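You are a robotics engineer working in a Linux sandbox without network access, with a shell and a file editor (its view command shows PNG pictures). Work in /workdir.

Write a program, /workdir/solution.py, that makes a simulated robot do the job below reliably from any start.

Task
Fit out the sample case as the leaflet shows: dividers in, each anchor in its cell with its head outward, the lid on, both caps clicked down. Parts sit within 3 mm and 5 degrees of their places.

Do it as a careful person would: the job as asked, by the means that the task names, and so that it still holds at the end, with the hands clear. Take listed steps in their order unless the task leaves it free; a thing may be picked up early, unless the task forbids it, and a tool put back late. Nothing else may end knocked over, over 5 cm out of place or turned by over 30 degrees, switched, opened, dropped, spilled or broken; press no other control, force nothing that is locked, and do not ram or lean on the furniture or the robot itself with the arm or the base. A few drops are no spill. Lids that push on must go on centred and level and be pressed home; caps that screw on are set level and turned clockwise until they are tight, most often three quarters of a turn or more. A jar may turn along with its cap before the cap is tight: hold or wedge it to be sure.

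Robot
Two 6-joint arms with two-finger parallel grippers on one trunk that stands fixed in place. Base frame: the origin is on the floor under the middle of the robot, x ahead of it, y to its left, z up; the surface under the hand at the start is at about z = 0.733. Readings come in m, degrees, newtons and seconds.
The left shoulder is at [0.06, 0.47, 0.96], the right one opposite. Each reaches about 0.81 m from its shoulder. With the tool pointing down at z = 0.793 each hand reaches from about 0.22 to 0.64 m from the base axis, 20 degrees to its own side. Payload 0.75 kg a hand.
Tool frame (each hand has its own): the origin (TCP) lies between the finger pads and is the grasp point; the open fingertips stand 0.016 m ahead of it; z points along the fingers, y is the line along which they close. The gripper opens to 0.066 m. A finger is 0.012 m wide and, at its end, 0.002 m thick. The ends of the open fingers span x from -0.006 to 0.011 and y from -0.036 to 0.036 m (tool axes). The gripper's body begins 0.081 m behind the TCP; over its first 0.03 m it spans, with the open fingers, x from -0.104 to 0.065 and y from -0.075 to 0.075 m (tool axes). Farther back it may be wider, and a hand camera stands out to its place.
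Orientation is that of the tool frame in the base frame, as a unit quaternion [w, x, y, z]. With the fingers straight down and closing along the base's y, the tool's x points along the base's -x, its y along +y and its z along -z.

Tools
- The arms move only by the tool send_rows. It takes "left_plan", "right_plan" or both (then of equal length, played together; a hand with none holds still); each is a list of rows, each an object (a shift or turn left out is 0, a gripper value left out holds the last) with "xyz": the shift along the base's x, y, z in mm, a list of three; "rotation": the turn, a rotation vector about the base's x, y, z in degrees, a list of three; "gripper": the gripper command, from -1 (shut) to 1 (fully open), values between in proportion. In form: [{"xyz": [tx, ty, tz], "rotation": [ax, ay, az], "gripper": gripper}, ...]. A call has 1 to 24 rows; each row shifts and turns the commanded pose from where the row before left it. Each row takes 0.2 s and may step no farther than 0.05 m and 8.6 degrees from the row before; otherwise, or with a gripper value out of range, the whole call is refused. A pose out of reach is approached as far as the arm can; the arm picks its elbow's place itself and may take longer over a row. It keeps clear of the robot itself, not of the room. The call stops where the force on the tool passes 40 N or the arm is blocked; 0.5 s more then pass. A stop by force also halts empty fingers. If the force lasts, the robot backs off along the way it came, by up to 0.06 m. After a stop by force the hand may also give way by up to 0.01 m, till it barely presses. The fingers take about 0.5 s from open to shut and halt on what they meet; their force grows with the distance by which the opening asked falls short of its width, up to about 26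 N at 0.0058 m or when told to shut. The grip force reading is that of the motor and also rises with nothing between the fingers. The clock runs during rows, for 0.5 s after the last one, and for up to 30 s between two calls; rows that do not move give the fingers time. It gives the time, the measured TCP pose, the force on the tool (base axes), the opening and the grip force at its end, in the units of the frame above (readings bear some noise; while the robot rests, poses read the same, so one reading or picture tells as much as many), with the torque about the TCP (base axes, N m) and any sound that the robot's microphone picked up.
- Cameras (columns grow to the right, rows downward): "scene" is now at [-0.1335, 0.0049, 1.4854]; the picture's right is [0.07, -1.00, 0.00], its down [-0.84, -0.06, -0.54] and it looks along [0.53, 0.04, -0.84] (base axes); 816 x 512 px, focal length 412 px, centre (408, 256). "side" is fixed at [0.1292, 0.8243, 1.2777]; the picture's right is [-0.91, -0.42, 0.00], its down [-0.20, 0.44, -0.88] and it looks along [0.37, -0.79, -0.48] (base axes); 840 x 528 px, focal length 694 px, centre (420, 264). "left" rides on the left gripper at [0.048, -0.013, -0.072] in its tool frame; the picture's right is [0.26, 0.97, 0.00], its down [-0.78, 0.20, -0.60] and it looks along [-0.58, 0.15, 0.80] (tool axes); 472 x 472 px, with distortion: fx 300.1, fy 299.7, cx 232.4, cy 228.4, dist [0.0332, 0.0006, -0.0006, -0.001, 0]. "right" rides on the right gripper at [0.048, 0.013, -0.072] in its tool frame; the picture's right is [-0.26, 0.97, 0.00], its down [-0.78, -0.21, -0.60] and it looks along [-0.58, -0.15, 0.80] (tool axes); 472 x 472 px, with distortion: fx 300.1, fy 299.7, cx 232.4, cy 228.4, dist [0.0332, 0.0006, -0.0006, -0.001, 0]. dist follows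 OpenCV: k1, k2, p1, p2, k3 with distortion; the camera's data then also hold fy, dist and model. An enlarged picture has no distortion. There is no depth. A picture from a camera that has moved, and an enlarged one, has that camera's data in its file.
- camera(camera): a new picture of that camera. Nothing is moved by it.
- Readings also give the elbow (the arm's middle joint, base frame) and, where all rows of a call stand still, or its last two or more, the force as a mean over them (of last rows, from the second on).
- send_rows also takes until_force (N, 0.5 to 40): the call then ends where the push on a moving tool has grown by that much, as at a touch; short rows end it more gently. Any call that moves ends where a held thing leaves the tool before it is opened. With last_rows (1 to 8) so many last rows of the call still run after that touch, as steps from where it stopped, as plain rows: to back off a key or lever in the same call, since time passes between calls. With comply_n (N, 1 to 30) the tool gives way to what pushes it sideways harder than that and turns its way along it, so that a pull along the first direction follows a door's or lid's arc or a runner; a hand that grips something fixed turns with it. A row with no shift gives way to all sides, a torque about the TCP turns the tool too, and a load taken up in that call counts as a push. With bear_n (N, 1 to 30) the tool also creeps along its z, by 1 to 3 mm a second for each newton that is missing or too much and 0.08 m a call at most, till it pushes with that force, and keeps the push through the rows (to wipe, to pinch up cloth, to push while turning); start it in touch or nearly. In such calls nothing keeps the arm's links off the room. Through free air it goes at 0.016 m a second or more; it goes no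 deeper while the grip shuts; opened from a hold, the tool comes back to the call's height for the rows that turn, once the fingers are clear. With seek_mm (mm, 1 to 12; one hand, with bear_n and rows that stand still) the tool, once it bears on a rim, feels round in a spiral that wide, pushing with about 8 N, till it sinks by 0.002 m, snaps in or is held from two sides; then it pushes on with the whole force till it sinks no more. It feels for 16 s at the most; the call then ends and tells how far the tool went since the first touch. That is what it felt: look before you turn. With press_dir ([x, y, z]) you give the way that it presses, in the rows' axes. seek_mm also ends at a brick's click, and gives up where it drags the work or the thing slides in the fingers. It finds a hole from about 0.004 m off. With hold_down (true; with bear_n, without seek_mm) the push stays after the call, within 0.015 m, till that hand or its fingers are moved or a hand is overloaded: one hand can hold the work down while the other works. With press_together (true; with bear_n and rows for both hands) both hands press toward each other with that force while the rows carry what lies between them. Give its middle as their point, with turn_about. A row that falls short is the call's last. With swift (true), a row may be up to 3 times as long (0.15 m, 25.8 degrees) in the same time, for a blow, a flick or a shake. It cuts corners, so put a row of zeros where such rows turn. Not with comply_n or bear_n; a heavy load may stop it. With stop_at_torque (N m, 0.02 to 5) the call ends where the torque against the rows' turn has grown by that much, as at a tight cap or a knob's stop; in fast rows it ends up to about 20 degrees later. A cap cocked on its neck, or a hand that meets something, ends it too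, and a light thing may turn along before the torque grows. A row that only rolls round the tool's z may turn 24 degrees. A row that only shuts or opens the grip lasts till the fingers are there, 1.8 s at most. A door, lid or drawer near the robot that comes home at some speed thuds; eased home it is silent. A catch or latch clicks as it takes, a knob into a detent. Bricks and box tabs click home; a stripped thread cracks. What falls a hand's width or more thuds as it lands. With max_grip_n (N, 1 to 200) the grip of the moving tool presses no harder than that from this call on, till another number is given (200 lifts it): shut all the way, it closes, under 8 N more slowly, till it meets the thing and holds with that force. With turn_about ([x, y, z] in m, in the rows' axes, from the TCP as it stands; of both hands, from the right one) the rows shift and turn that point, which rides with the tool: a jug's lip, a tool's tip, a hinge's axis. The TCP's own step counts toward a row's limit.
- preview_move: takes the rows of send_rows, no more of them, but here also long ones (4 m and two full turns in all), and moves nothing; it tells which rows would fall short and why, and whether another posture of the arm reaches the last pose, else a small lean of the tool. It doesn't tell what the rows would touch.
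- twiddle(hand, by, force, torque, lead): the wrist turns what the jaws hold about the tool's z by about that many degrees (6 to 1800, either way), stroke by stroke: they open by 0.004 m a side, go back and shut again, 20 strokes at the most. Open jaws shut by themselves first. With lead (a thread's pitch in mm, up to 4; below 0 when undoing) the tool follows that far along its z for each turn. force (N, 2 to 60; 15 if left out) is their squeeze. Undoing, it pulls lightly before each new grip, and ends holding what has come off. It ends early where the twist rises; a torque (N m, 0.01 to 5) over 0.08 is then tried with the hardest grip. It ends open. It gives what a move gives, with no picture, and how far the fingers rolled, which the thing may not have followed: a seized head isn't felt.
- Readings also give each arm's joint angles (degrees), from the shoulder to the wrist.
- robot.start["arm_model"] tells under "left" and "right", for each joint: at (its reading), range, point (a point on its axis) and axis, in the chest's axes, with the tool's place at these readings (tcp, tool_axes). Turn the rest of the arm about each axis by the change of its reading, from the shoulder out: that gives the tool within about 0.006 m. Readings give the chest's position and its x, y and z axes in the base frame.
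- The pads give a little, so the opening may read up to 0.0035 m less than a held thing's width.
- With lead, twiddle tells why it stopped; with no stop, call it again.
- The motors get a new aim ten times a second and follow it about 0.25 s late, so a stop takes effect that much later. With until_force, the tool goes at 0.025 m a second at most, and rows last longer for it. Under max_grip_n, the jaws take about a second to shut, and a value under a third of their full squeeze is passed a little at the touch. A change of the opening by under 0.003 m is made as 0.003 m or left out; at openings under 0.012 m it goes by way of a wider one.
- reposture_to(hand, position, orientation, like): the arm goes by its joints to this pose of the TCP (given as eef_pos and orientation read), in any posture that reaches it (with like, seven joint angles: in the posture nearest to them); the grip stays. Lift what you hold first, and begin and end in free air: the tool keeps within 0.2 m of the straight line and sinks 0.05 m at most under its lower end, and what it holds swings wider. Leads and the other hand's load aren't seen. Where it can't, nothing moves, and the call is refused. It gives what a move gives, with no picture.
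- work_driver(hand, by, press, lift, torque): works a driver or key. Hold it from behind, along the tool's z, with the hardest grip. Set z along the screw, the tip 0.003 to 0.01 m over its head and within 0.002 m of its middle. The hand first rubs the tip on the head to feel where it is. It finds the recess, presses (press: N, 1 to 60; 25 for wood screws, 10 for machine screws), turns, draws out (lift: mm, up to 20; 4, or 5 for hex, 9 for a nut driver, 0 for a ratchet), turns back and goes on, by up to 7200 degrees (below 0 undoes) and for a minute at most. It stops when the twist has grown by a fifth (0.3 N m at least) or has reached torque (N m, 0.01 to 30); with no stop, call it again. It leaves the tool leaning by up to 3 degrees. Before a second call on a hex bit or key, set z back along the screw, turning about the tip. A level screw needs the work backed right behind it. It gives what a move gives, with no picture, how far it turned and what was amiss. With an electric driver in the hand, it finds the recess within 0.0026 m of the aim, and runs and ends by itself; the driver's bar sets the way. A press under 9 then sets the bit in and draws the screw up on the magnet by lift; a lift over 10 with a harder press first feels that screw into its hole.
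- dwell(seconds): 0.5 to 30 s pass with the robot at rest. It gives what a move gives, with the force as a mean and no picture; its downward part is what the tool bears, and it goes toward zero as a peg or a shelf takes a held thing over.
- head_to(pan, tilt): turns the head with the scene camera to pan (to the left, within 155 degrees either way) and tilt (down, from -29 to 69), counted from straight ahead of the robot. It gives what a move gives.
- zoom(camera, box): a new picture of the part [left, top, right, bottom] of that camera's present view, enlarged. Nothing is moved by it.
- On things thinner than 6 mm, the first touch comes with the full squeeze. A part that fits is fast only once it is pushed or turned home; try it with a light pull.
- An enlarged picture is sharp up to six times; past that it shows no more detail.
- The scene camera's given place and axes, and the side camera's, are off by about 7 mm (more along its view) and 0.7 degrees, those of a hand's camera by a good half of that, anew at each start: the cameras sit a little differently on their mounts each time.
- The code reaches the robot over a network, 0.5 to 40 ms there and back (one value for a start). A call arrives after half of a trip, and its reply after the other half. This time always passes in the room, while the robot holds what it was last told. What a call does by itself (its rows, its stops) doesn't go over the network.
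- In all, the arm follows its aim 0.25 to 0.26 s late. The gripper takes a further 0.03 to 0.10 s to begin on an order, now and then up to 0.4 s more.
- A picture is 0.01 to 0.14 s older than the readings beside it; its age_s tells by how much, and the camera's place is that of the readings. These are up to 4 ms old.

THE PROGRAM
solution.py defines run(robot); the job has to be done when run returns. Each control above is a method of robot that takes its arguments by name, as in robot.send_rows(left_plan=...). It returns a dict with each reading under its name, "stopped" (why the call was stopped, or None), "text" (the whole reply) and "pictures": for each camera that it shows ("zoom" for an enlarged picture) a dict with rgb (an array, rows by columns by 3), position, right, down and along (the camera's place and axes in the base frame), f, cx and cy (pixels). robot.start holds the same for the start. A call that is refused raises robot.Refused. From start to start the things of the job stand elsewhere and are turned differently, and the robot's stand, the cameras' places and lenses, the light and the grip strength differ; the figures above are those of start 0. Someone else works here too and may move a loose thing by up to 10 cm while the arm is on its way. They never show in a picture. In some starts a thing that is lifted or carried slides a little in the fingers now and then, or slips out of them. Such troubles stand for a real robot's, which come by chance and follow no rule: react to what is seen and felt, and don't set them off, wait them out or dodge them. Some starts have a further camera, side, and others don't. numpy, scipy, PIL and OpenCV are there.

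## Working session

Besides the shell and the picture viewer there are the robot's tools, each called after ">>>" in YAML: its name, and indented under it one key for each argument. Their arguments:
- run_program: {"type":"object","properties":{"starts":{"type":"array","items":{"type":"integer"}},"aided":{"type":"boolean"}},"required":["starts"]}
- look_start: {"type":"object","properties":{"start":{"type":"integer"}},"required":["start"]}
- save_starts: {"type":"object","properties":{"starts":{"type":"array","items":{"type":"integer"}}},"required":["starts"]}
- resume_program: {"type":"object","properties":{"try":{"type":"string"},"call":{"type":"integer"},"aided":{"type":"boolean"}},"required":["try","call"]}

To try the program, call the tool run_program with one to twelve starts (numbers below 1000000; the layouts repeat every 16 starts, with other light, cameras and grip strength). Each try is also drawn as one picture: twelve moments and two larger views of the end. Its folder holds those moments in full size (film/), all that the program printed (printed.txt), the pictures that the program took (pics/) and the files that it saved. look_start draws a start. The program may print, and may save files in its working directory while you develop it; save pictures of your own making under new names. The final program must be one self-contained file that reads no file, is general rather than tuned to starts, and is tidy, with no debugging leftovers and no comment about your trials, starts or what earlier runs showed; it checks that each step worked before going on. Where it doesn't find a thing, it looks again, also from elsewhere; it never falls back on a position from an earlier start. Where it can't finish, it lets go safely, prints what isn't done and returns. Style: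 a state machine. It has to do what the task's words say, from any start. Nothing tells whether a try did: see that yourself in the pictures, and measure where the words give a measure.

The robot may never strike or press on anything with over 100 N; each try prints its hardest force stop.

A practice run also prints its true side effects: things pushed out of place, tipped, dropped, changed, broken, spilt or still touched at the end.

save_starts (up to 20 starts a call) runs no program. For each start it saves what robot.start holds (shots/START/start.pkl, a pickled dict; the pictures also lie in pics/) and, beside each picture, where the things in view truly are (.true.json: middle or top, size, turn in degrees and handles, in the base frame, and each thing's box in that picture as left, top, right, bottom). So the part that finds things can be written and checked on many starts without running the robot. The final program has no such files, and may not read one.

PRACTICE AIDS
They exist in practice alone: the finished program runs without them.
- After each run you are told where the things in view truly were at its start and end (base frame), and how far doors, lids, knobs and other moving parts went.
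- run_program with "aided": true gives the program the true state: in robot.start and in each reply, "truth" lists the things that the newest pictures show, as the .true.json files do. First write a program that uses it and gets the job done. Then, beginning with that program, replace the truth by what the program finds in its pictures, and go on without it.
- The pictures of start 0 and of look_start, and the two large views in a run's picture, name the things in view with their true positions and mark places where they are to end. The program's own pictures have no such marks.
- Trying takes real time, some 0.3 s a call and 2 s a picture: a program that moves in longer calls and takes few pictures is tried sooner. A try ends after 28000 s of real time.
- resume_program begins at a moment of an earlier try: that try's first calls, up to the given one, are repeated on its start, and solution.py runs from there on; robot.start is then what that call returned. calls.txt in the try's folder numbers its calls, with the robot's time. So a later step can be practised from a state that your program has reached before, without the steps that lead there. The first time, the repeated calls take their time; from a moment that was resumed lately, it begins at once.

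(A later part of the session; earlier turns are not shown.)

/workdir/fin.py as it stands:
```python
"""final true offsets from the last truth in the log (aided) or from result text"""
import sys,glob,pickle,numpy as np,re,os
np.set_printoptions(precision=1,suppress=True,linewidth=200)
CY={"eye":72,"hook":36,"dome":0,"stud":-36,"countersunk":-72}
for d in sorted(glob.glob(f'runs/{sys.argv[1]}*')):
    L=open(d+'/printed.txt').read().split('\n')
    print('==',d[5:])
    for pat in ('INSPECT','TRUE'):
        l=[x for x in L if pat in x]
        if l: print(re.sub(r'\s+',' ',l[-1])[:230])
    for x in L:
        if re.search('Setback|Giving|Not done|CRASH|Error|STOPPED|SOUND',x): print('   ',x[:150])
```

>>> run_program:
  starts: [224,210,212,218,203,222,5011,197,198,200,217,5171]
  aided: true

```text
start 224: the program ran to its end; ended at 1987 s after 1384 calls; force stops 0; side effects: none; picture: runs/065_start224/film.png
truly, at the start (base frame, m): wooden sample case middle [0.49, -0.068, 0.763], turned -92.0 degrees; red cross divider middle [0.301, -0.331, 0.762], turned -108.0 degrees; white long divider middle [0.326, -0.339, 0.762], turned -108.0 degrees; white long divider middle [0.35, -0.347, 0.762], turned -108.0 degrees; white long divider middle [0.375, -0.355, 0.762], turned -108.0 degrees; white long divider middle [0.4, -0.364, 0.762], turned -108.0 degrees; gold countersunk anchor middle [0.51, 0.313, 0.748], turned 81.0 degrees; gold stud anchor middle [0.335, 0.17, 0.748], turned 117.0 degrees; gold dome anchor middle [0.705, 0.206, 0.748], turned -52.0 degrees; gold hook anchor middle [0.431, 0.142, 0.749], turned 107.0 degrees; gold eye anchor middle [0.298, 0.288, 0.749], turned 82.0 degrees; silver countersunk anchor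 middle [0.401, 0.326, 0.748], turned -91.0 degrees; silver stud anchor middle [0.6, 0.149, 0.748], turned 95.0 degrees; silver dome anchor middle [0.299, 0.05, 0.748], turned -111.0 degrees; silver hook anchor middle [0.503, 0.166, 0.749], turned -87.0 degrees; silver eye anchor middle [0.45, 0.301, 0.749], turned 87.0 degrees
truly, at the end (base frame, m): wooden sample case middle [0.362, 0.034, 0.763], turned -92.0 degrees; red cross divider middle [0.362, 0.034, 0.759], turned -2.0 degrees; white long divider middle [0.308, 0.036, 0.759], turned 88.0 degrees; white long divider middle [0.344, 0.035, 0.759], turned -92.0 degrees; white long divider middle [0.38, 0.034, 0.759], turned -92.0 degrees; white long divider middle [0.416, 0.032, 0.759], turned -92.0 degrees; gold countersunk anchor middle [0.291, 0.092, 0.754], turned 39.0 degrees; gold stud anchor middle [0.327, 0.091, 0.755], turned 27.0 degrees; gold dome anchor middle [0.364, 0.089, 0.755], turned -5.0 degrees; gold hook anchor middle [0.4, 0.089, 0.755], turned -1.0 degrees; gold eye anchor middle [0.435, 0.087, 0.755], turned 90.0 degrees; silver countersunk anchor middle [0.289, -0.019, 0.754], turned -91.0 degrees; silver stud anchor middle [0.323, -0.02, 0.755], turned -6.0 degrees; silver dome anchor middle [0.361, -0.022, 0.755], turned -122.0 degrees; silver hook anchor middle [0.397, -0.022, 0.755], turned 179.0 degrees; silver eye anchor middle [0.432, -0.023, 0.756], turned -93.0 degrees

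start 210: the program ran to its end; ended at 1953 s after 1332 calls; force stops 0; side effects: none; picture: runs/065_start210/film.png
truly, at the start (base frame, m): wooden sample case middle [0.572, -0.121, 0.748], turned 11.0 degrees; red cross divider middle [0.324, -0.388, 0.746], turned -104.0 degrees; white long divider middle [0.349, -0.394, 0.746], turned -104.0 degrees; white long divider middle [0.374, -0.4, 0.746], turned -104.0 degrees; white long divider middle [0.4, -0.407, 0.746], turned -104.0 degrees; white long divider middle [0.425, -0.413, 0.746], turned -104.0 degrees; gold countersunk anchor middle [0.71, 0.149, 0.732], turned 82.0 degrees; gold stud anchor middle [0.467, 0.099, 0.733], turned 77.0 degrees; gold dome anchor middle [0.622, 0.296, 0.733], turned -80.0 degrees; gold hook anchor middle [0.537, 0.13, 0.734], turned 73.0 degrees; gold eye anchor middle [0.38, 0.29, 0.734], turned 79.0 degrees; silver countersunk anchor middle [0.476, 0.295, 0.732], turned -95.0 degrees; silver stud anchor middle [0.651, 0.12, 0.733], turned 91.0 degrees; silver dome anchor middle [0.394, 0.144, 0.733], turned -107.0 degrees; silver hook anchor middle [0.602, 0.132, 0.734], turned -97.0 degrees; silver eye anchor middle [0.53, 0.279, 0.734], turned 68.0 degrees
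truly, at the end (base frame, m): wooden sample case middle [0.378, 0.038, 0.748], turned 90.0 degrees; red cross divider middle [0.378, 0.038, 0.743], turned 0.0 degrees; white long divider middle [0.324, 0.037, 0.743], turned -90.0 degrees; white long divider middle [0.36, 0.038, 0.743], turned -90.0 degrees; white long divider middle [0.395, 0.038, 0.743], turned -90.0 degrees; white long divider middle [0.432, 0.038, 0.743], turned -90.0 degrees; gold countersunk anchor middle [0.449, -0.017, 0.739], turned -4.0 degrees; gold stud anchor middle [0.415, -0.017, 0.739], turned -178.0 degrees; gold dome anchor middle [0.378, -0.017, 0.739], turned -68.0 degrees; gold hook anchor middle [0.341, -0.017, 0.74], turned 179.0 degrees; gold eye anchor middle [0.308, -0.018, 0.74], turned -143.0 degrees; silver countersunk anchor middle [0.449, 0.094, 0.739], turned 90.0 degrees; silver stud anchor middle [0.414, 0.094, 0.739], turned 173.0 degrees; silver dome anchor middle [0.377, 0.093, 0.739], turned 56.0 degrees; silver hook anchor middle [0.341, 0.094, 0.74], turned 1.0 degrees; silver eye anchor middle [0.304, 0.093, 0.74], turned 63.0 degrees

start 212: the program ran to its end; ended at 1884 s after 1238 calls; force stops 1, the hardest at 40 N; side effects: none; picture: runs/065_start212/film.png
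truly, at the start (base frame, m): wooden sample case middle [0.548, -0.027, 0.753], turned 100.0 degrees; red cross divider middle [0.389, -0.324, 0.751], turned -96.0 degrees; white long divider middle [0.415, -0.327, 0.751], turned -96.0 degrees; white long divider middle [0.441, -0.33, 0.751], turned -96.0 degrees; white long divider middle [0.467, -0.332, 0.751], turned -96.0 degrees; white long divider middle [0.493, -0.335, 0.751], turned -96.0 degrees; gold countersunk anchor middle [0.573, 0.355, 0.737], turned 80.0 degrees; gold stud anchor middle [0.47, 0.222, 0.738], turned 98.0 degrees; gold dome anchor middle [0.739, 0.365, 0.738], turned -124.0 degrees; gold hook anchor middle [0.523, 0.196, 0.739], turned 90.0 degrees; gold eye anchor middle [0.352, 0.313, 0.739], turned 88.0 degrees; silver countersunk anchor middle [0.448, 0.385, 0.737], turned -98.0 degrees; silver stud anchor middle [0.666, 0.197, 0.738], turned 95.0 degrees; silver dome anchor middle [0.377, 0.14, 0.738], turned -85.0 degrees; silver hook anchor middle [0.588, 0.203, 0.739], turned -103.0 degrees; silver eye anchor middle [0.5, 0.374, 0.739], turned 90.0 degrees
truly, at the end (base frame, m): wooden sample case middle [0.369, 0.031, 0.753], turned 90.0 degrees; red cross divider middle [0.369, 0.031, 0.748], turned 180.0 degrees; white long divider middle [0.316, 0.032, 0.748], turned -90.0 degrees; white long divider middle [0.352, 0.031, 0.748], turned -90.0 degrees; white long divider middle [0.388, 0.031, 0.748], turned -90.0 degrees; white long divider middle [0.424, 0.031, 0.748], turned -90.0 degrees; gold countersunk anchor middle [0.441, -0.024, 0.744], turned -118.0 degrees; gold stud anchor middle [0.404, -0.024, 0.744], turned -53.0 degrees; gold dome anchor middle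 [0.37, -0.023, 0.745], turned -175.0 degrees; gold hook anchor middle [0.333, -0.024, 0.745], turned 180.0 degrees; gold eye anchor middle [0.298, -0.025, 0.745], turned -61.0 degrees; silver countersunk anchor middle [0.442, 0.085, 0.744], turned 139.0 degrees; silver stud anchor middle [0.401, 0.088, 0.744], turned 172.0 degrees; silver dome anchor middle [0.369, 0.085, 0.745], turned 51.0 degrees; silver hook anchor middle [0.334, 0.085, 0.745], turned 0.0 degrees; silver eye anchor middle [0.297, 0.085, 0.745], turned 50.0 degrees

start 218: the program ran to its end; ended at 1752 s after 1248 calls; force stops 0; side effects: none; picture: runs/065_start218/film.png
truly, at the start (base frame, m): wooden sample case middle [0.477, 0.011, 0.751], turned -97.0 degrees; red cross divider middle [0.252, -0.318, 0.749], turned -84.0 degrees; white long divider middle [0.278, -0.315, 0.749], turned -84.0 degrees; white long divider middle [0.304, -0.312, 0.749], turned -84.0 degrees; white long divider middle [0.329, -0.309, 0.749], turned -84.0 degrees; white long divider middle [0.355, -0.307, 0.749], turned -84.0 degrees; gold countersunk anchor middle [0.552, 0.37, 0.735], turned 97.0 degrees; gold stud anchor middle [0.297, 0.148, 0.736], turned 72.0 degrees; gold dome anchor middle [0.696, 0.27, 0.736], turned -76.0 degrees; gold hook anchor middle [0.47, 0.243, 0.737], turned 97.0 degrees; gold eye anchor middle [0.345, 0.419, 0.737], turned 80.0 degrees; silver countersunk anchor middle [0.444, 0.4, 0.735], turned -86.0 degrees; silver stud anchor middle [0.614, 0.208, 0.736], turned 62.0 degrees; silver dome anchor middle [0.332, 0.269, 0.736], turned -99.0 degrees; silver hook anchor middle [0.55, 0.207, 0.737], turned -98.0 degrees; silver eye anchor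 middle [0.494, 0.37, 0.737], turned 83.0 degrees
truly, at the end (base frame, m): wooden sample case middle [0.362, 0.035, 0.751], turned -87.0 degrees; red cross divider middle [0.362, 0.035, 0.746], turned 3.0 degrees; white long divider middle [0.308, 0.031, 0.746], turned 93.0 degrees; white long divider middle [0.343, 0.033, 0.746], turned -87.0 degrees; white long divider middle [0.379, 0.036, 0.746], turned -87.0 degrees; white long divider middle [0.416, 0.039, 0.746], turned -87.0 degrees; gold countersunk anchor middle [0.287, 0.087, 0.742], turned 121.0 degrees; gold stud anchor middle [0.324, 0.089, 0.742], turned 95.0 degrees; gold dome anchor middle [0.359, 0.091, 0.742], turned 10.0 degrees; gold hook anchor middle [0.394, 0.093, 0.743], turned 3.0 degrees; gold eye anchor middle [0.428, 0.095, 0.743], turned 31.0 degrees; silver countersunk anchor middle [0.294, -0.025, 0.742], turned -86.0 degrees; silver stud anchor middle [0.33, -0.023, 0.742], turned -3.0 degrees; silver dome anchor middle [0.365, -0.02, 0.742], turned -43.0 degrees; silver hook anchor middle [0.402, -0.018, 0.743], turned -176.0 degrees; silver eye anchor middle [0.437, -0.016, 0.743], turned -89.0 degrees

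start 203: the program ran to its end; ended at 1680 s after 1155 calls; force stops 0; side effects: none; picture: runs/065_start203/film.png
truly, at the start (base frame, m): wooden sample case middle [0.547, -0.031, 0.75], turned -91.0 degrees; red cross divider middle [0.345, -0.312, 0.748], turned -93.0 degrees; white long divider middle [0.371, -0.313, 0.748], turned -93.0 degrees; white long divider middle [0.397, -0.314, 0.748], turned -93.0 degrees; white long divider middle [0.423, -0.315, 0.748], turned -93.0 degrees; white long divider middle [0.449, -0.317, 0.748], turned -93.0 degrees; gold countersunk anchor middle [0.617, 0.301, 0.734], turned 89.0 degrees; gold stud anchor middle [0.479, 0.179, 0.735], turned 88.0 degrees; gold dome anchor middle [0.716, 0.284, 0.735], turned -96.0 degrees; gold hook anchor middle [0.548, 0.181, 0.736], turned 79.0 degrees; gold eye anchor middle [0.395, 0.332, 0.736], turned 88.0 degrees; silver countersunk anchor middle [0.477, 0.316, 0.734], turned -97.0 degrees; silver stud anchor middle [0.66, 0.188, 0.735], turned 97.0 degrees; silver dome anchor middle [0.403, 0.133, 0.735], turned -104.0 degrees; silver hook anchor middle [0.599, 0.173, 0.736], turned -93.0 degrees; silver eye anchor middle [0.553, 0.312, 0.736], turned 103.0 degrees
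truly, at the end (base frame, m): wooden sample case middle [0.382, 0.045, 0.75], turned -90.0 degrees; red cross divider middle [0.382, 0.045, 0.745], turned 179.0 degrees; white long divider middle [0.328, 0.046, 0.745], turned -90.0 degrees; white long divider middle [0.364, 0.045, 0.745], turned -90.0 degrees; white long divider middle [0.401, 0.045, 0.745], turned -90.0 degrees; white long divider middle [0.437, 0.044, 0.745], turned -90.0 degrees; gold countersunk anchor middle [0.311, 0.101, 0.741], turned 93.0 degrees; gold stud anchor middle [0.347, 0.101, 0.741], turned 83.0 degrees; gold dome anchor middle [0.384, 0.1, 0.741], turned 4.0 degrees; gold hook anchor middle [0.418, 0.1, 0.742], turned 0.0 degrees; gold eye anchor middle [0.454, 0.1, 0.742], turned 132.0 degrees; silver countersunk anchor middle [0.31, -0.01, 0.741], turned -90.0 degrees; silver stud anchor middle [0.346, -0.009, 0.741], turned -7.0 degrees; silver dome anchor middle [0.382, -0.01, 0.741], turned -96.0 degrees; silver hook anchor middle [0.417, -0.011, 0.742], turned 179.0 degrees; silver eye anchor middle [0.454, -0.011, 0.742], turned -93.0 degrees

start 222: the program ran to its end; ended at 1760 s after 1209 calls; force stops 0; side effects: none; picture: runs/065_start222/film.png
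truly, at the start (base frame, m): wooden sample case middle [0.452, 0.015, 0.75], turned -93.0 degrees; red cross divider middle [0.27, -0.268, 0.749], turned -91.0 degrees; white long divider middle [0.296, -0.268, 0.749], turned -91.0 degrees; white long divider middle [0.322, -0.268, 0.749], turned -91.0 degrees; white long divider middle [0.348, -0.269, 0.749], turned -91.0 degrees; white long divider middle [0.374, -0.269, 0.749], turned -91.0 degrees; gold countersunk anchor middle [0.519, 0.416, 0.735], turned 81.0 degrees; gold stud anchor middle [0.372, 0.239, 0.735], turned 90.0 degrees; gold dome anchor middle [0.605, 0.364, 0.735], turned -126.0 degrees; gold hook anchor middle [0.445, 0.233, 0.736], turned 76.0 degrees; gold eye anchor middle [0.313, 0.277, 0.736], turned 105.0 degrees; silver countersunk anchor middle [0.374, 0.384, 0.735], turned -93.0 degrees; silver stud anchor middle [0.617, 0.124, 0.735], turned 90.0 degrees; silver dome anchor middle [0.287, 0.124, 0.735], turned -106.0 degrees; silver hook anchor middle [0.516, 0.295, 0.736], turned -75.0 degrees; silver eye anchor middle [0.44, 0.391, 0.736], turned 92.0 degrees
truly, at the end (base frame, m): wooden sample case middle [0.345, 0.019, 0.75], turned -83.0 degrees; red cross divider middle [0.345, 0.019, 0.746], turned -173.0 degrees; white long divider middle [0.291, 0.012, 0.746], turned -83.0 degrees; white long divider middle [0.327, 0.016, 0.746], turned -83.0 degrees; white long divider middle [0.363, 0.021, 0.746], turned -83.0 degrees; white long divider middle [0.399, 0.026, 0.746], turned -83.0 degrees; gold countersunk anchor middle [0.268, 0.065, 0.741], turned 138.0 degrees; gold stud anchor middle [0.302, 0.068, 0.741], turned 100.0 degrees; gold dome anchor middle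 [0.338, 0.073, 0.742], turned 91.0 degrees; gold hook anchor middle [0.373, 0.078, 0.742], turned 9.0 degrees; gold eye anchor middle [0.409, 0.084, 0.743], turned 118.0 degrees; silver countersunk anchor middle [0.281, -0.045, 0.741], turned -83.0 degrees; silver stud anchor middle [0.314, -0.04, 0.742], turned 2.0 degrees; silver dome anchor middle [0.35, -0.036, 0.742], turned -16.0 degrees; silver hook anchor middle [0.387, -0.031, 0.742], turned -173.0 degrees; silver eye anchor middle [0.423, -0.027, 0.743], turned -80.0 degrees

start 5011: the program ran to its end; ended at 1711 s after 1165 calls; force stops 0; side effects: none; picture: runs/065_start5011/film.png
truly, at the start (base frame, m): wooden sample case middle [0.529, -0.036, 0.759], turned -91.0 degrees; red cross divider middle [0.327, -0.387, 0.757], turned -67.0 degrees; white long divider middle [0.351, -0.377, 0.757], turned -67.0 degrees; white long divider middle [0.375, -0.367, 0.757], turned -67.0 degrees; white long divider middle [0.399, -0.356, 0.757], turned -67.0 degrees; white long divider middle [0.423, -0.346, 0.757], turned -67.0 degrees; gold countersunk anchor middle [0.502, 0.343, 0.743], turned 91.0 degrees; gold stud anchor middle [0.378, 0.142, 0.744], turned 68.0 degrees; gold dome anchor middle [0.646, 0.213, 0.744], turned -100.0 degrees; gold hook anchor middle [0.442, 0.226, 0.745], turned 95.0 degrees; gold eye anchor middle [0.323, 0.351, 0.745], turned 92.0 degrees; silver countersunk anchor middle [0.374, 0.327, 0.743], turned -79.0 degrees; silver stud anchor middle [0.59, 0.206, 0.744], turned 94.0 degrees; silver dome anchor middle [0.298, 0.165, 0.744], turned -90.0 degrees; silver hook anchor middle [0.529, 0.227, 0.745], turned -76.0 degrees; silver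 eye anchor middle [0.433, 0.346, 0.745], turned 102.0 degrees
truly, at the end (base frame, m): wooden sample case middle [0.352, 0.028, 0.759], turned -91.0 degrees; red cross divider middle [0.351, 0.028, 0.754], turned -1.0 degrees; white long divider middle [0.297, 0.029, 0.754], turned -91.0 degrees; white long divider middle [0.333, 0.028, 0.754], turned -91.0 degrees; white long divider middle [0.369, 0.027, 0.754], turned -91.0 degrees; white long divider middle [0.405, 0.027, 0.754], turned -91.0 degrees; gold countersunk anchor middle [0.282, 0.082, 0.75], turned 165.0 degrees; gold stud anchor middle [0.317, 0.081, 0.75], turned 161.0 degrees; gold dome anchor middle [0.353, 0.081, 0.75], turned 10.0 degrees; gold hook anchor middle [0.387, 0.082, 0.751], turned 0.0 degrees; gold eye anchor middle [0.424, 0.081, 0.751], turned 155.0 degrees; silver countersunk anchor middle [0.279, -0.029, 0.75], turned -111.0 degrees; silver stud anchor middle [0.315, -0.029, 0.75], turned -111.0 degrees; silver dome anchor middle [0.35, -0.028, 0.75], turned -118.0 degrees; silver hook anchor middle [0.386, -0.029, 0.751], turned 179.0 degrees; silver eye anchor middle [0.423, -0.03, 0.751], turned -126.0 degrees

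start 197: the program ran to its end; ended at 1736 s after 1205 calls; force stops 0; side effects: none; picture: runs/065_start197/film.png
truly, at the start (base frame, m): wooden sample case middle [0.495, 0.01, 0.754], turned -89.0 degrees; red cross divider middle [0.309, -0.305, 0.753], turned -87.0 degrees; white long divider middle [0.335, -0.304, 0.753], turned -87.0 degrees; white long divider middle [0.361, -0.303, 0.753], turned -87.0 degrees; white long divider middle [0.387, -0.301, 0.753], turned -87.0 degrees; white long divider middle [0.413, -0.3, 0.753], turned -87.0 degrees; gold countersunk anchor middle [0.537, 0.35, 0.739], turned 99.0 degrees; gold stud anchor middle [0.402, 0.216, 0.739], turned 81.0 degrees; gold dome anchor middle [0.587, 0.365, 0.739], turned -90.0 degrees; gold hook anchor middle [0.475, 0.229, 0.74], turned 89.0 degrees; gold eye anchor middle [0.33, 0.405, 0.74], turned 89.0 degrees; silver countersunk anchor middle [0.419, 0.413, 0.739], turned -92.0 degrees; silver stud anchor middle [0.581, 0.219, 0.739], turned 98.0 degrees; silver dome anchor middle [0.347, 0.147, 0.739], turned -87.0 degrees; silver hook anchor middle [0.527, 0.234, 0.74], turned -90.0 degrees; silver eye anchor middle [0.47, 0.364, 0.74], turned 87.0 degrees
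truly, at the end (base frame, m): wooden sample case middle [0.348, 0.039, 0.754], turned -89.0 degrees; red cross divider middle [0.348, 0.039, 0.75], turned 1.0 degrees; white long divider middle [0.294, 0.038, 0.75], turned -89.0 degrees; white long divider middle [0.33, 0.038, 0.75], turned -89.0 degrees; white long divider middle [0.366, 0.039, 0.75], turned -89.0 degrees; white long divider middle [0.403, 0.04, 0.75], turned -89.0 degrees; gold countersunk anchor middle [0.275, 0.094, 0.745], turned 31.0 degrees; gold stud anchor middle [0.311, 0.095, 0.746], turned 28.0 degrees; gold dome anchor middle [0.346, 0.094, 0.746], turned 28.0 degrees; gold hook anchor middle [0.384, 0.095, 0.746], turned 1.0 degrees; gold eye anchor middle [0.419, 0.095, 0.747], turned 91.0 degrees; silver countersunk anchor middle [0.277, -0.017, 0.745], turned -89.0 degrees; silver stud anchor middle [0.313, -0.017, 0.746], turned -5.0 degrees; silver dome anchor middle [0.348, -0.017, 0.746], turned -44.0 degrees; silver hook anchor middle [0.384, -0.017, 0.746], turned 180.0 degrees; silver eye anchor middle [0.42, -0.016, 0.747], turned -92.0 degrees

start 198: the program ran to its end; ended at 1668 s after 1122 calls; force stops 0; side effects: none; picture: runs/065_start198/film.png
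truly, at the start (base frame, m): wooden sample case middle [0.491, 0.087, 0.748], turned -74.0 degrees; red cross divider middle [0.297, -0.243, 0.746], turned -86.0 degrees; white long divider middle [0.323, -0.242, 0.746], turned -86.0 degrees; white long divider middle [0.349, -0.24, 0.746], turned -86.0 degrees; white long divider middle [0.375, -0.238, 0.746], turned -86.0 degrees; white long divider middle [0.401, -0.236, 0.746], turned -86.0 degrees; gold countersunk anchor middle [0.452, 0.466, 0.732], turned 100.0 degrees; gold stud anchor middle [0.341, 0.303, 0.733], turned 68.0 degrees; gold dome anchor middle [0.58, 0.409, 0.733], turned -84.0 degrees; gold hook anchor middle [0.411, 0.308, 0.734], turned 97.0 degrees; gold eye anchor middle [0.249, 0.415, 0.734], turned 99.0 degrees; silver countersunk anchor middle [0.319, 0.457, 0.732], turned -82.0 degrees; silver stud anchor middle [0.539, 0.31, 0.733], turned 95.0 degrees; silver dome anchor middle [0.267, 0.291, 0.733], turned -87.0 degrees; silver hook anchor middle [0.468, 0.338, 0.734], turned -75.0 degrees; silver eye anchor middle [0.376, 0.429, 0.734], turned 88.0 degrees
truly, at the end (base frame, m): wooden sample case middle [0.341, 0.03, 0.748], turned -84.0 degrees; red cross divider middle [0.341, 0.03, 0.743], turned -174.0 degrees; white long divider middle [0.287, 0.024, 0.743], turned -84.0 degrees; white long divider middle [0.323, 0.028, 0.743], turned -84.0 degrees; white long divider middle [0.359, 0.031, 0.743], turned -84.0 degrees; white long divider middle [0.395, 0.035, 0.743], turned -84.0 degrees; gold countersunk anchor middle [0.264, 0.078, 0.739], turned 95.0 degrees; gold stud anchor middle [0.3, 0.081, 0.739], turned 93.0 degrees; gold dome anchor middle [0.336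, 0.084, 0.739], turned 130.0 degrees; gold hook anchor middle [0.372, 0.089, 0.74], turned 6.0 degrees; gold eye anchor middle [0.409, 0.093, 0.74], turned 95.0 degrees; silver countersunk anchor middle [0.275, -0.033, 0.739], turned -84.0 degrees; silver stud anchor middle [0.311, -0.029, 0.739], turned -80.0 degrees; silver dome anchor middle [0.347, -0.025, 0.739], turned -1.0 degrees; silver hook anchor middle [0.383, -0.022, 0.74], turned -175.0 degrees; silver eye anchor middle [0.419, -0.019, 0.74], turned -85.0 degrees

start 200: the program ran to its end; ended at 1516 s after 1084 calls; force stops 0; side effects: none; picture: runs/065_start200/film.png
truly, at the start (base frame, m): wooden sample case middle [0.515, 0.044, 0.762], turned -102.0 degrees; red cross divider middle [0.281, -0.273, 0.761], turned -92.0 degrees; white long divider middle [0.307, -0.274, 0.761], turned -92.0 degrees; white long divider middle [0.333, -0.275, 0.761], turned -92.0 degrees; white long divider middle [0.359, -0.276, 0.761], turned -92.0 degrees; white long divider middle [0.385, -0.277, 0.761], turned -92.0 degrees; gold countersunk anchor middle [0.483, 0.467, 0.747], turned 77.0 degrees; gold stud anchor middle [0.356, 0.262, 0.747], turned 82.0 degrees; gold dome anchor middle [0.567, 0.452, 0.747], turned -105.0 degrees; gold hook anchor middle [0.406, 0.3, 0.748], turned 89.0 degrees; gold eye anchor middle [0.317, 0.439, 0.748], turned 93.0 degrees; silver countersunk anchor middle [0.374, 0.473, 0.747], turned -86.0 degrees; silver stud anchor middle [0.594, 0.284, 0.747], turned 80.0 degrees; silver dome anchor middle [0.306, 0.299, 0.747], turned -90.0 degrees; silver hook anchor middle [0.501, 0.309, 0.748], turned -74.0 degrees; silver eye anchor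 middle [0.421, 0.431, 0.748], turned 91.0 degrees
truly, at the end (base frame, m): wooden sample case middle [0.35, 0.036, 0.762], turned -91.0 degrees; red cross divider middle [0.35, 0.036, 0.758], turned -1.0 degrees; white long divider middle [0.296, 0.038, 0.758], turned -91.0 degrees; white long divider middle [0.332, 0.037, 0.758], turned -92.0 degrees; white long divider middle [0.367, 0.035, 0.758], turned -91.0 degrees; white long divider middle [0.404, 0.035, 0.758], turned -91.0 degrees; gold countersunk anchor middle [0.279, 0.094, 0.753], turned 154.0 degrees; gold stud anchor middle [0.314, 0.093, 0.754], turned 32.0 degrees; gold dome anchor middle [0.351, 0.092, 0.754], turned 27.0 degrees; gold hook anchor middle [0.389, 0.09, 0.754], turned -2.0 degrees; gold eye anchor middle [0.423, 0.089, 0.755], turned 17.0 degrees; silver countersunk anchor middle [0.276, -0.017, 0.753], turned -104.0 degrees; silver stud anchor middle [0.311, -0.018, 0.754], turned -60.0 degrees; silver dome anchor middle [0.347, -0.019, 0.754], turned -59.0 degrees; silver hook anchor middle [0.384, -0.02, 0.754], turned 179.0 degrees; silver eye anchor middle [0.421, -0.021, 0.755], turned -147.0 degrees

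start 217: the program ran to its end; ended at 1620 s after 1126 calls; force stops 0; side effects: none; picture: runs/065_start217/film.png
truly, at the start (base frame, m): wooden sample case middle [0.509, 0.074, 0.764], turned -87.0 degrees; red cross divider middle [0.34, -0.258, 0.762], turned -91.0 degrees; white long divider middle [0.366, -0.259, 0.762], turned -91.0 degrees; white long divider middle [0.392, -0.259, 0.762], turned -91.0 degrees; white long divider middle [0.418, -0.26, 0.762], turned -91.0 degrees; white long divider middle [0.444, -0.26, 0.762], turned -91.0 degrees; gold countersunk anchor middle [0.633, 0.403, 0.748], turned 99.0 degrees; gold stud anchor middle [0.387, 0.279, 0.749], turned 96.0 degrees; gold dome anchor middle [0.7, 0.419, 0.749], turned -95.0 degrees; gold hook anchor middle [0.461, 0.297, 0.75], turned 97.0 degrees; gold eye anchor middle [0.384, 0.42, 0.75], turned 91.0 degrees; silver countersunk anchor middle [0.274, 0.359, 0.748], turned -90.0 degrees; silver stud anchor middle [0.645, 0.275, 0.749], turned 114.0 degrees; silver dome anchor middle [0.336, 0.257, 0.749], turned -81.0 degrees; silver hook anchor middle [0.517, 0.282, 0.75], turned -85.0 degrees; silver eye anchor middle [0.563, 0.349, 0.75], turned 97.0 degrees
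truly, at the end (base frame, m): wooden sample case middle [0.353, 0.03, 0.764], turned -86.0 degrees; red cross divider middle [0.353, 0.03, 0.759], turned -176.0 degrees; white long divider middle [0.299, 0.026, 0.759], turned -86.0 degrees; white long divider middle [0.334, 0.029, 0.759], turned -86.0 degrees; white long divider middle [0.371, 0.031, 0.759], turned -86.0 degrees; white long divider middle [0.407, 0.033, 0.759], turned -86.0 degrees; gold countersunk anchor middle [0.279, 0.081, 0.755], turned 149.0 degrees; gold stud anchor middle [0.313, 0.084, 0.755], turned 57.0 degrees; gold dome anchor middle [0.349, 0.084, 0.756], turned 10.0 degrees; gold hook anchor middle [0.386, 0.088, 0.756], turned 5.0 degrees; gold eye anchor middle [0.421, 0.09, 0.756], turned 129.0 degrees; silver countersunk anchor middle [0.285, -0.03, 0.755], turned -86.0 degrees; silver stud anchor middle [0.319, -0.028, 0.755], turned -2.0 degrees; silver dome anchor middle [0.355, -0.024, 0.756], turned -67.0 degrees; silver hook anchor middle [0.392, -0.023, 0.756], turned -177.0 degrees; silver eye anchor middle [0.429, -0.021, 0.756], turned -143.0 degrees

start 5171: the program ran to its end; ended at 1591 s after 1132 calls; force stops 3, the hardest at 40 N; side effects: none; picture: runs/065_start5171/film.png
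truly, at the start (base frame, m): wooden sample case middle [0.528, 0.064, 0.753], turned -91.0 degrees; red cross divider middle [0.326, -0.287, 0.752], turned -67.0 degrees; white long divider middle [0.35, -0.277, 0.752], turned -67.0 degrees; white long divider middle [0.374, -0.267, 0.752], turned -67.0 degrees; white long divider middle [0.398, -0.256, 0.752], turned -67.0 degrees; white long divider middle [0.422, -0.246, 0.752], turned -67.0 degrees; gold countersunk anchor middle [0.501, 0.443, 0.738], turned 91.0 degrees; gold stud anchor middle [0.377, 0.242, 0.738], turned 68.0 degrees; gold dome anchor middle [0.645, 0.313, 0.738], turned -100.0 degrees; gold hook anchor middle [0.441, 0.326, 0.739], turned 95.0 degrees; gold eye anchor middle [0.322, 0.451, 0.739], turned 92.0 degrees; silver countersunk anchor middle [0.373, 0.427, 0.738], turned -79.0 degrees; silver stud anchor middle [0.589, 0.306, 0.738], turned 94.0 degrees; silver dome anchor middle [0.296, 0.265, 0.738], turned -90.0 degrees; silver hook anchor middle [0.528, 0.327, 0.739], turned -76.0 degrees; silver eye anchor middle [0.432, 0.446, 0.739], turned 102.0 degrees
truly, at the end (base frame, m): wooden sample case middle [0.345, 0.032, 0.753], turned -91.0 degrees; red cross divider middle [0.345, 0.032, 0.749], turned -1.0 degrees; white long divider middle [0.291, 0.032, 0.749], turned -91.0 degrees; white long divider middle [0.326, 0.032, 0.749], turned -91.0 degrees; white long divider middle [0.362, 0.031, 0.749], turned -91.0 degrees; white long divider middle [0.398, 0.03, 0.749], turned -91.0 degrees; gold countersunk anchor middle [0.274, 0.089, 0.744], turned 134.0 degrees; gold stud anchor middle [0.31, 0.088, 0.745], turned 91.0 degrees; gold dome anchor middle [0.345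, 0.087, 0.745], turned 6.0 degrees; gold hook anchor middle [0.382, 0.087, 0.745], turned -1.0 degrees; gold eye anchor middle [0.418, 0.086, 0.745], turned 89.0 degrees; silver countersunk anchor middle [0.272, -0.023, 0.744], turned -91.0 degrees; silver stud anchor middle [0.308, -0.023, 0.745], turned -69.0 degrees; silver dome anchor middle [0.344, -0.023, 0.745], turned -146.0 degrees; silver hook anchor middle [0.379, -0.024, 0.745], turned 179.0 degrees; silver eye anchor middle [0.416, -0.025, 0.746], turned -101.0 degrees
```

```bash
cd /workdir && ./py fin.py 065 | grep -v SOUND | grep -v INSPECT | cut -c1-150 | uniq -c; tail -20 tmp/load.txt
```

```text
      1 == 065_start197
      1 1204 1722 TRUE x [ 0.3 -0.3 0.5 -1.1 -0.8 1.2 1.6 0.5 -0.1 -0.7] y [-0. 1. -1. -0. -0. -1. -1. -1. 0. 0.]
      1 == 065_start198
      1 1121 1654 TRUE x [-0.5 -0.4 1.3 0.5 -0.3 1.9 1.1 -0.1 0.1 0.3] y [ 2.2 1. 0.7 0.6 0.4 0.5 0.3 0.2 -0. -0.2]
      1 == 065_start200
      1 1083 1502 TRUE x [ 0.8 0.4 -0.5 -0.9 -1.3 0.7 0.4 -0.4 -0.8 -1.2] y [ 0.1 2.1 0. -1. -0. -0. -1. -2. -2.1 -1.1]
      1 == 065_start203
      1 1154 1664 TRUE x [ 0. 0. 0.5 -0.5 -0.5 1. 1. -0.5 -1.5 -0.5] y [ 0. 0. 2. 1. 1. 0. -1. 0. 0. 0.]
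      1     Setback: the gold hook anchor has rolled on.
      1     Setback: the silver hook anchor has rolled on.
      1 == 065_start210
      1 1331 1940 TRUE x [-1. 0. 0.5 0.5 0.5 -0. 1. -0.5 0.5 0.5] y [-2. 1. 0. -1. 1. 2. 1. 1. 0. 1.]
      1 == 065_start212
      1 1237 1870 TRUE x [-1. 0. 1.5 0.5 0.5 -1. -1. -1.5 1.5 -1.5] y [-1. 0. -1. 1. 0. 0. -1. 0. 4. -1.]
      1      262  402    STOPPED stopped in row 5 (right hand): the force on the tool passed its limit at 40 N (the readings are from after the stop); the com
      1     Setback: the right arm stopped: stopped in row 5 (right hand): the force on the tool passed its limit at 40 N (the readings are from after the sto
      1     Setback: the gold hook anchor has rolled on.
      1     Not done: silver stud anchor (off its place).
      1 == 065_start217
      1 1125 1603 TRUE x [-0.1 -0.5 1.4 -1.2 -0.5 1.2 0.6 -1.5 0. -0.4] y [ 0. 1. -0.2 -0.1 1.7 0.3 -0.8 -1.8 -2. -0. ]
      1 == 065_start218
      1 1247 1739 TRUE x [-1.4 -1.2 -0.6 -0.4 -0.4 -0.2 0. -0.4 0.8 0.9] y [-3. -1. -0.1 0.9 -0.2 0.2 1.2 0.1 1. 1. ]
      1 == 065_start222
      1 1208 1746 TRUE x [-1.7 -0.1 1. 1.6 0.5 0.1 -0.3 -0.3 -0.7 0.2] y [-0.6 -1. -0.4 -0.7 1.2 -0.2 -0.4 -1.7 -2. 0.7]
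      1     Setback: the silver hook anchor has rolled on.
      1 == 065_start224
      1 1383 1974 TRUE x [-0.5 -1.3 0.5 -0.2 0. -0.5 -0.3 0.5 -0.1 0. ] y [-0.9 0.1 0.1 -1. -1. -0.1 0.9 1. -1.1 0.9]
      1     Setback: the lid is not where it was.
      1 == 065_start5011
      1 1164 1696 TRUE x [0.8 0.4 2.5 3.1 2.7 1.7 1.4 0.6 2.2 2.8] y [-0.9 -1.9 0.1 0.1 1.1 0. -1. -1. 0. 0. ]
      1 == 065_start5171
      1 1131 1574 TRUE x [-0.2 -0.6 0.5 0.1 -0.3 0.7 0.4 -0.5 0.2 0.8] y [ 0. 0. -1. 0. 0. -0. -1. -0. -0. -0.]
      1     Setback: the gold hook anchor has rolled on.
      1      514  661    STOPPED stopped in row 2 (left hand): the force on the tool passed its limit at 40 N (the readings are from after the stop); the comm
      1     Setback: the left arm stopped: stopped in row 2 (left hand): the force on the tool passed its limit at 40 N (the readings are from after the stop)
      1      534  688    STOPPED stopped in row 6 (left hand): the force on the tool passed its limit at 40 N (the readings are from after the stop); the comm
      1     Setback: the left arm stopped: stopped in row 6 (left hand): the force on the tool passed its limit at 40 N (the readings are from after the stop)
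      1     Setback: the silver hook anchor has rolled on.
      1      786 1030    STOPPED stopped in row 2 (left hand): the force on the tool passed its limit at 40 N (the readings are from after the stop); the comm
      1     Setback: the left arm stopped: stopped in row 2 (left hand): the force on the tool passed its limit at 40 N (the readings are from after the stop)
6.40 5.29 4.29 5/188 7501
4.99 5.15 4.37 9/188 7507
6.54 5.65 4.64 9/187 7512
6.80 6.05 4.91 5/187 7517
7.17 6.34 5.15 9/187 7523
7.95 6.89 5.50 10/187 7528
```

```bash
cd /workdir && for d in runs/065_start*; do echo == $d; grep -E "RAKE|Setback|STOPPED|not done|Not done|CLICKED" $d/printed.txt | cut -c1-170; tail -2 $d/printed.txt | cut -c1-170; done; wc -l src/*.py
```

```text
== runs/065_start197
1138 1624 CLICKED first cap right None [0.  0.1 0.  0.  0.1 0. ]
1199 1714 CLICKED second cap left None [-0.2  0.2 -0.  -0.2  0.2 -0. ]

                                                                                                                                                                          
== runs/065_start198
1060 1558 CLICKED first cap right None [-0.1  0.1  0.  -0.1  0.1  0. ]
1115 1641 CLICKED second cap left None [-0.2  0.3  0.  -0.2  0.3  0. ]

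                                                                                                                                                                          
== runs/065_start200
1014 1399 CLICKED first cap right None [ 0.1 -0.3 -0.   0.1 -0.3 -0. ]
1078 1494 CLICKED second cap left None [ 0.  -0.1  0.   0.  -0.1  0. ]

                                                                                                                                                                          
== runs/065_start203
Setback: the gold hook anchor has rolled on.
Setback: the silver hook anchor has rolled on.
1091 1569 CLICKED first cap right None [-0.1  0.2  0.  -0.1  0.2  0. ]
1149 1656 CLICKED second cap left None [0.3 0.5 0.  0.3 0.5 0. ]

                                                                                                                                                                          
== runs/065_start210
 831 1136 RAKE silver stud anchor [651. 122.  10.] left long divider 1 [-30.   0.  28.] [657. 215.   6.] [563. 181.   6.]
1269 1844 CLICKED first cap left None [ 0.4 -0.4 -0.   0.4 -0.4 -0. ]
1325 1926 CLICKED second cap right None [-0.  -0.4 -0.  -0.  -0.4 -0. ]

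                                                                                                                                                                          
== runs/065_start212
 262  402    STOPPED stopped in row 5 (right hand): the force on the tool passed its limit at 40 N (the readings are from after the stop); the commanded pose is now the m
Setback: the right arm stopped: stopped in row 5 (right hand): the force on the tool passed its limit at 40 N (the readings are from after the stop); the commanded pose i
 439  606 RAKE gold dome anchor [743. 379.  10.] left long divider 1 [-42.  -0.  32.] [735. 484.   6.] [658. 419.   6.]
Setback: the gold hook anchor has rolled on.
1177 1780 CLICKED first cap right None [-0.  -0.1  0.  -0.  -0.1  0. ]
1232 1862 CLICKED second cap left None [-0.  -0.3  0.  -0.  -0.3  0. ]
Not done: silver stud anchor (off its place).

                                                                                                                                                                          
== runs/065_start217
1066 1506 CLICKED first cap right None [0.1 0.2 0.  0.1 0.2 0. ]
1120 1595 CLICKED second cap left None [0.1 0.6 0.  0.1 0.6 0. ]

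                                                                                                                                                                          
== runs/065_start218
 441  563 RAKE second cap [610. -24.   9.] left long divider 1 [37.  0. 32.] [573.  58.   6.] [527.  19.   6.]
1164 1624 CLICKED first cap left None [0.2 0.1 0.  0.2 0.1 0. ]
1241 1726 CLICKED second cap right None [-0.1 -0.1 -0.  -0.1 -0.1 -0. ]

                                                                                                                                                                          
== runs/065_start222
 434  578 RAKE second cap [632. -32.   9.] left long divider 1 [-19.  -0.  32.] [610.  54.   6.] [523.   4.   6.]
Setback: the silver hook anchor has rolled on.
1142 1648 CLICKED first cap right None [0.  0.1 0.  0.  0.1 0. ]
1202 1735 CLICKED second cap left None [0.1 0.1 0.  0.1 0.1 0. ]

                                                                                                                                                                          
== runs/065_start224
 518  658 RAKE gold dome anchor [695. 209.  10.] left long divider 1 [19.  0. 32.] [677. 298.   6.] [625. 268.   6.]
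 618  800 RAKE first cap [620.  36.   9.] right long divider 1 [-30.   0.  28.] [597. -51.   6.] [511.  -1.   6.]
Setback: the lid is not where it was.
1317 1878 CLICKED first cap left None [-0.1  0.2 -0.  -0.1  0.2 -0. ]
1377 1960 CLICKED second cap right None [-0.1  0.3  0.  -0.1  0.3  0. ]

                                                                                                                                                                          
== runs/065_start5011
1096 1582 CLICKED first cap left None [-0.2  0.3 -0.  -0.2  0.3 -0. ]
1158 1682 CLICKED second cap right None [-0.   0.2 -0.  -0.   0.2 -0. ]

                                                                                                                                                                          
== runs/065_start5171
Setback: the gold hook anchor has rolled on.
 514  661    STOPPED stopped in row 2 (left hand): the force on the tool passed its limit at 40 N (the readings are from after the stop); the commanded pose is now the me
Setback: the left arm stopped: stopped in row 2 (left hand): the force on the tool passed its limit at 40 N (the readings are from after the stop); the commanded pose is 
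 534  688    STOPPED stopped in row 6 (left hand): the force on the tool passed its limit at 40 N (the readings are from after the stop); the commanded pose is now the me
Setback: the left arm stopped: stopped in row 6 (left hand): the force on the tool passed its limit at 40 N (the readings are from after the stop); the commanded pose is 
Setback: the silver hook anchor has rolled on.
 786 1030    STOPPED stopped in row 2 (left hand): the force on the tool passed its limit at 40 N (the readings are from after the stop); the commanded pose is now the me
Setback: the left arm stopped: stopped in row 2 (left hand): the force on the tool passed its limit at 40 N (the readings are from after the stop); the commanded pose is 
1069 1482 CLICKED first cap right None [-0.1  0.2  0.  -0.1  0.2  0. ]
1126 1566 CLICKED second cap left None [ 0.1 -0.   0.   0.1 -0.   0. ]

                                                                                                                                                                          
   145 src/10_head.py
   218 src/20_models.py
   313 src/30_vision.py
   113 src/40_overview.py
   131 src/50_chain.py
   284 src/60_arm.py
   284 src/70_parts.py
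   323 src/80_bench.py
   298 src/85_plans.py
   257 src/88_work.py
   266 src/90_job.py
  2632 total
```

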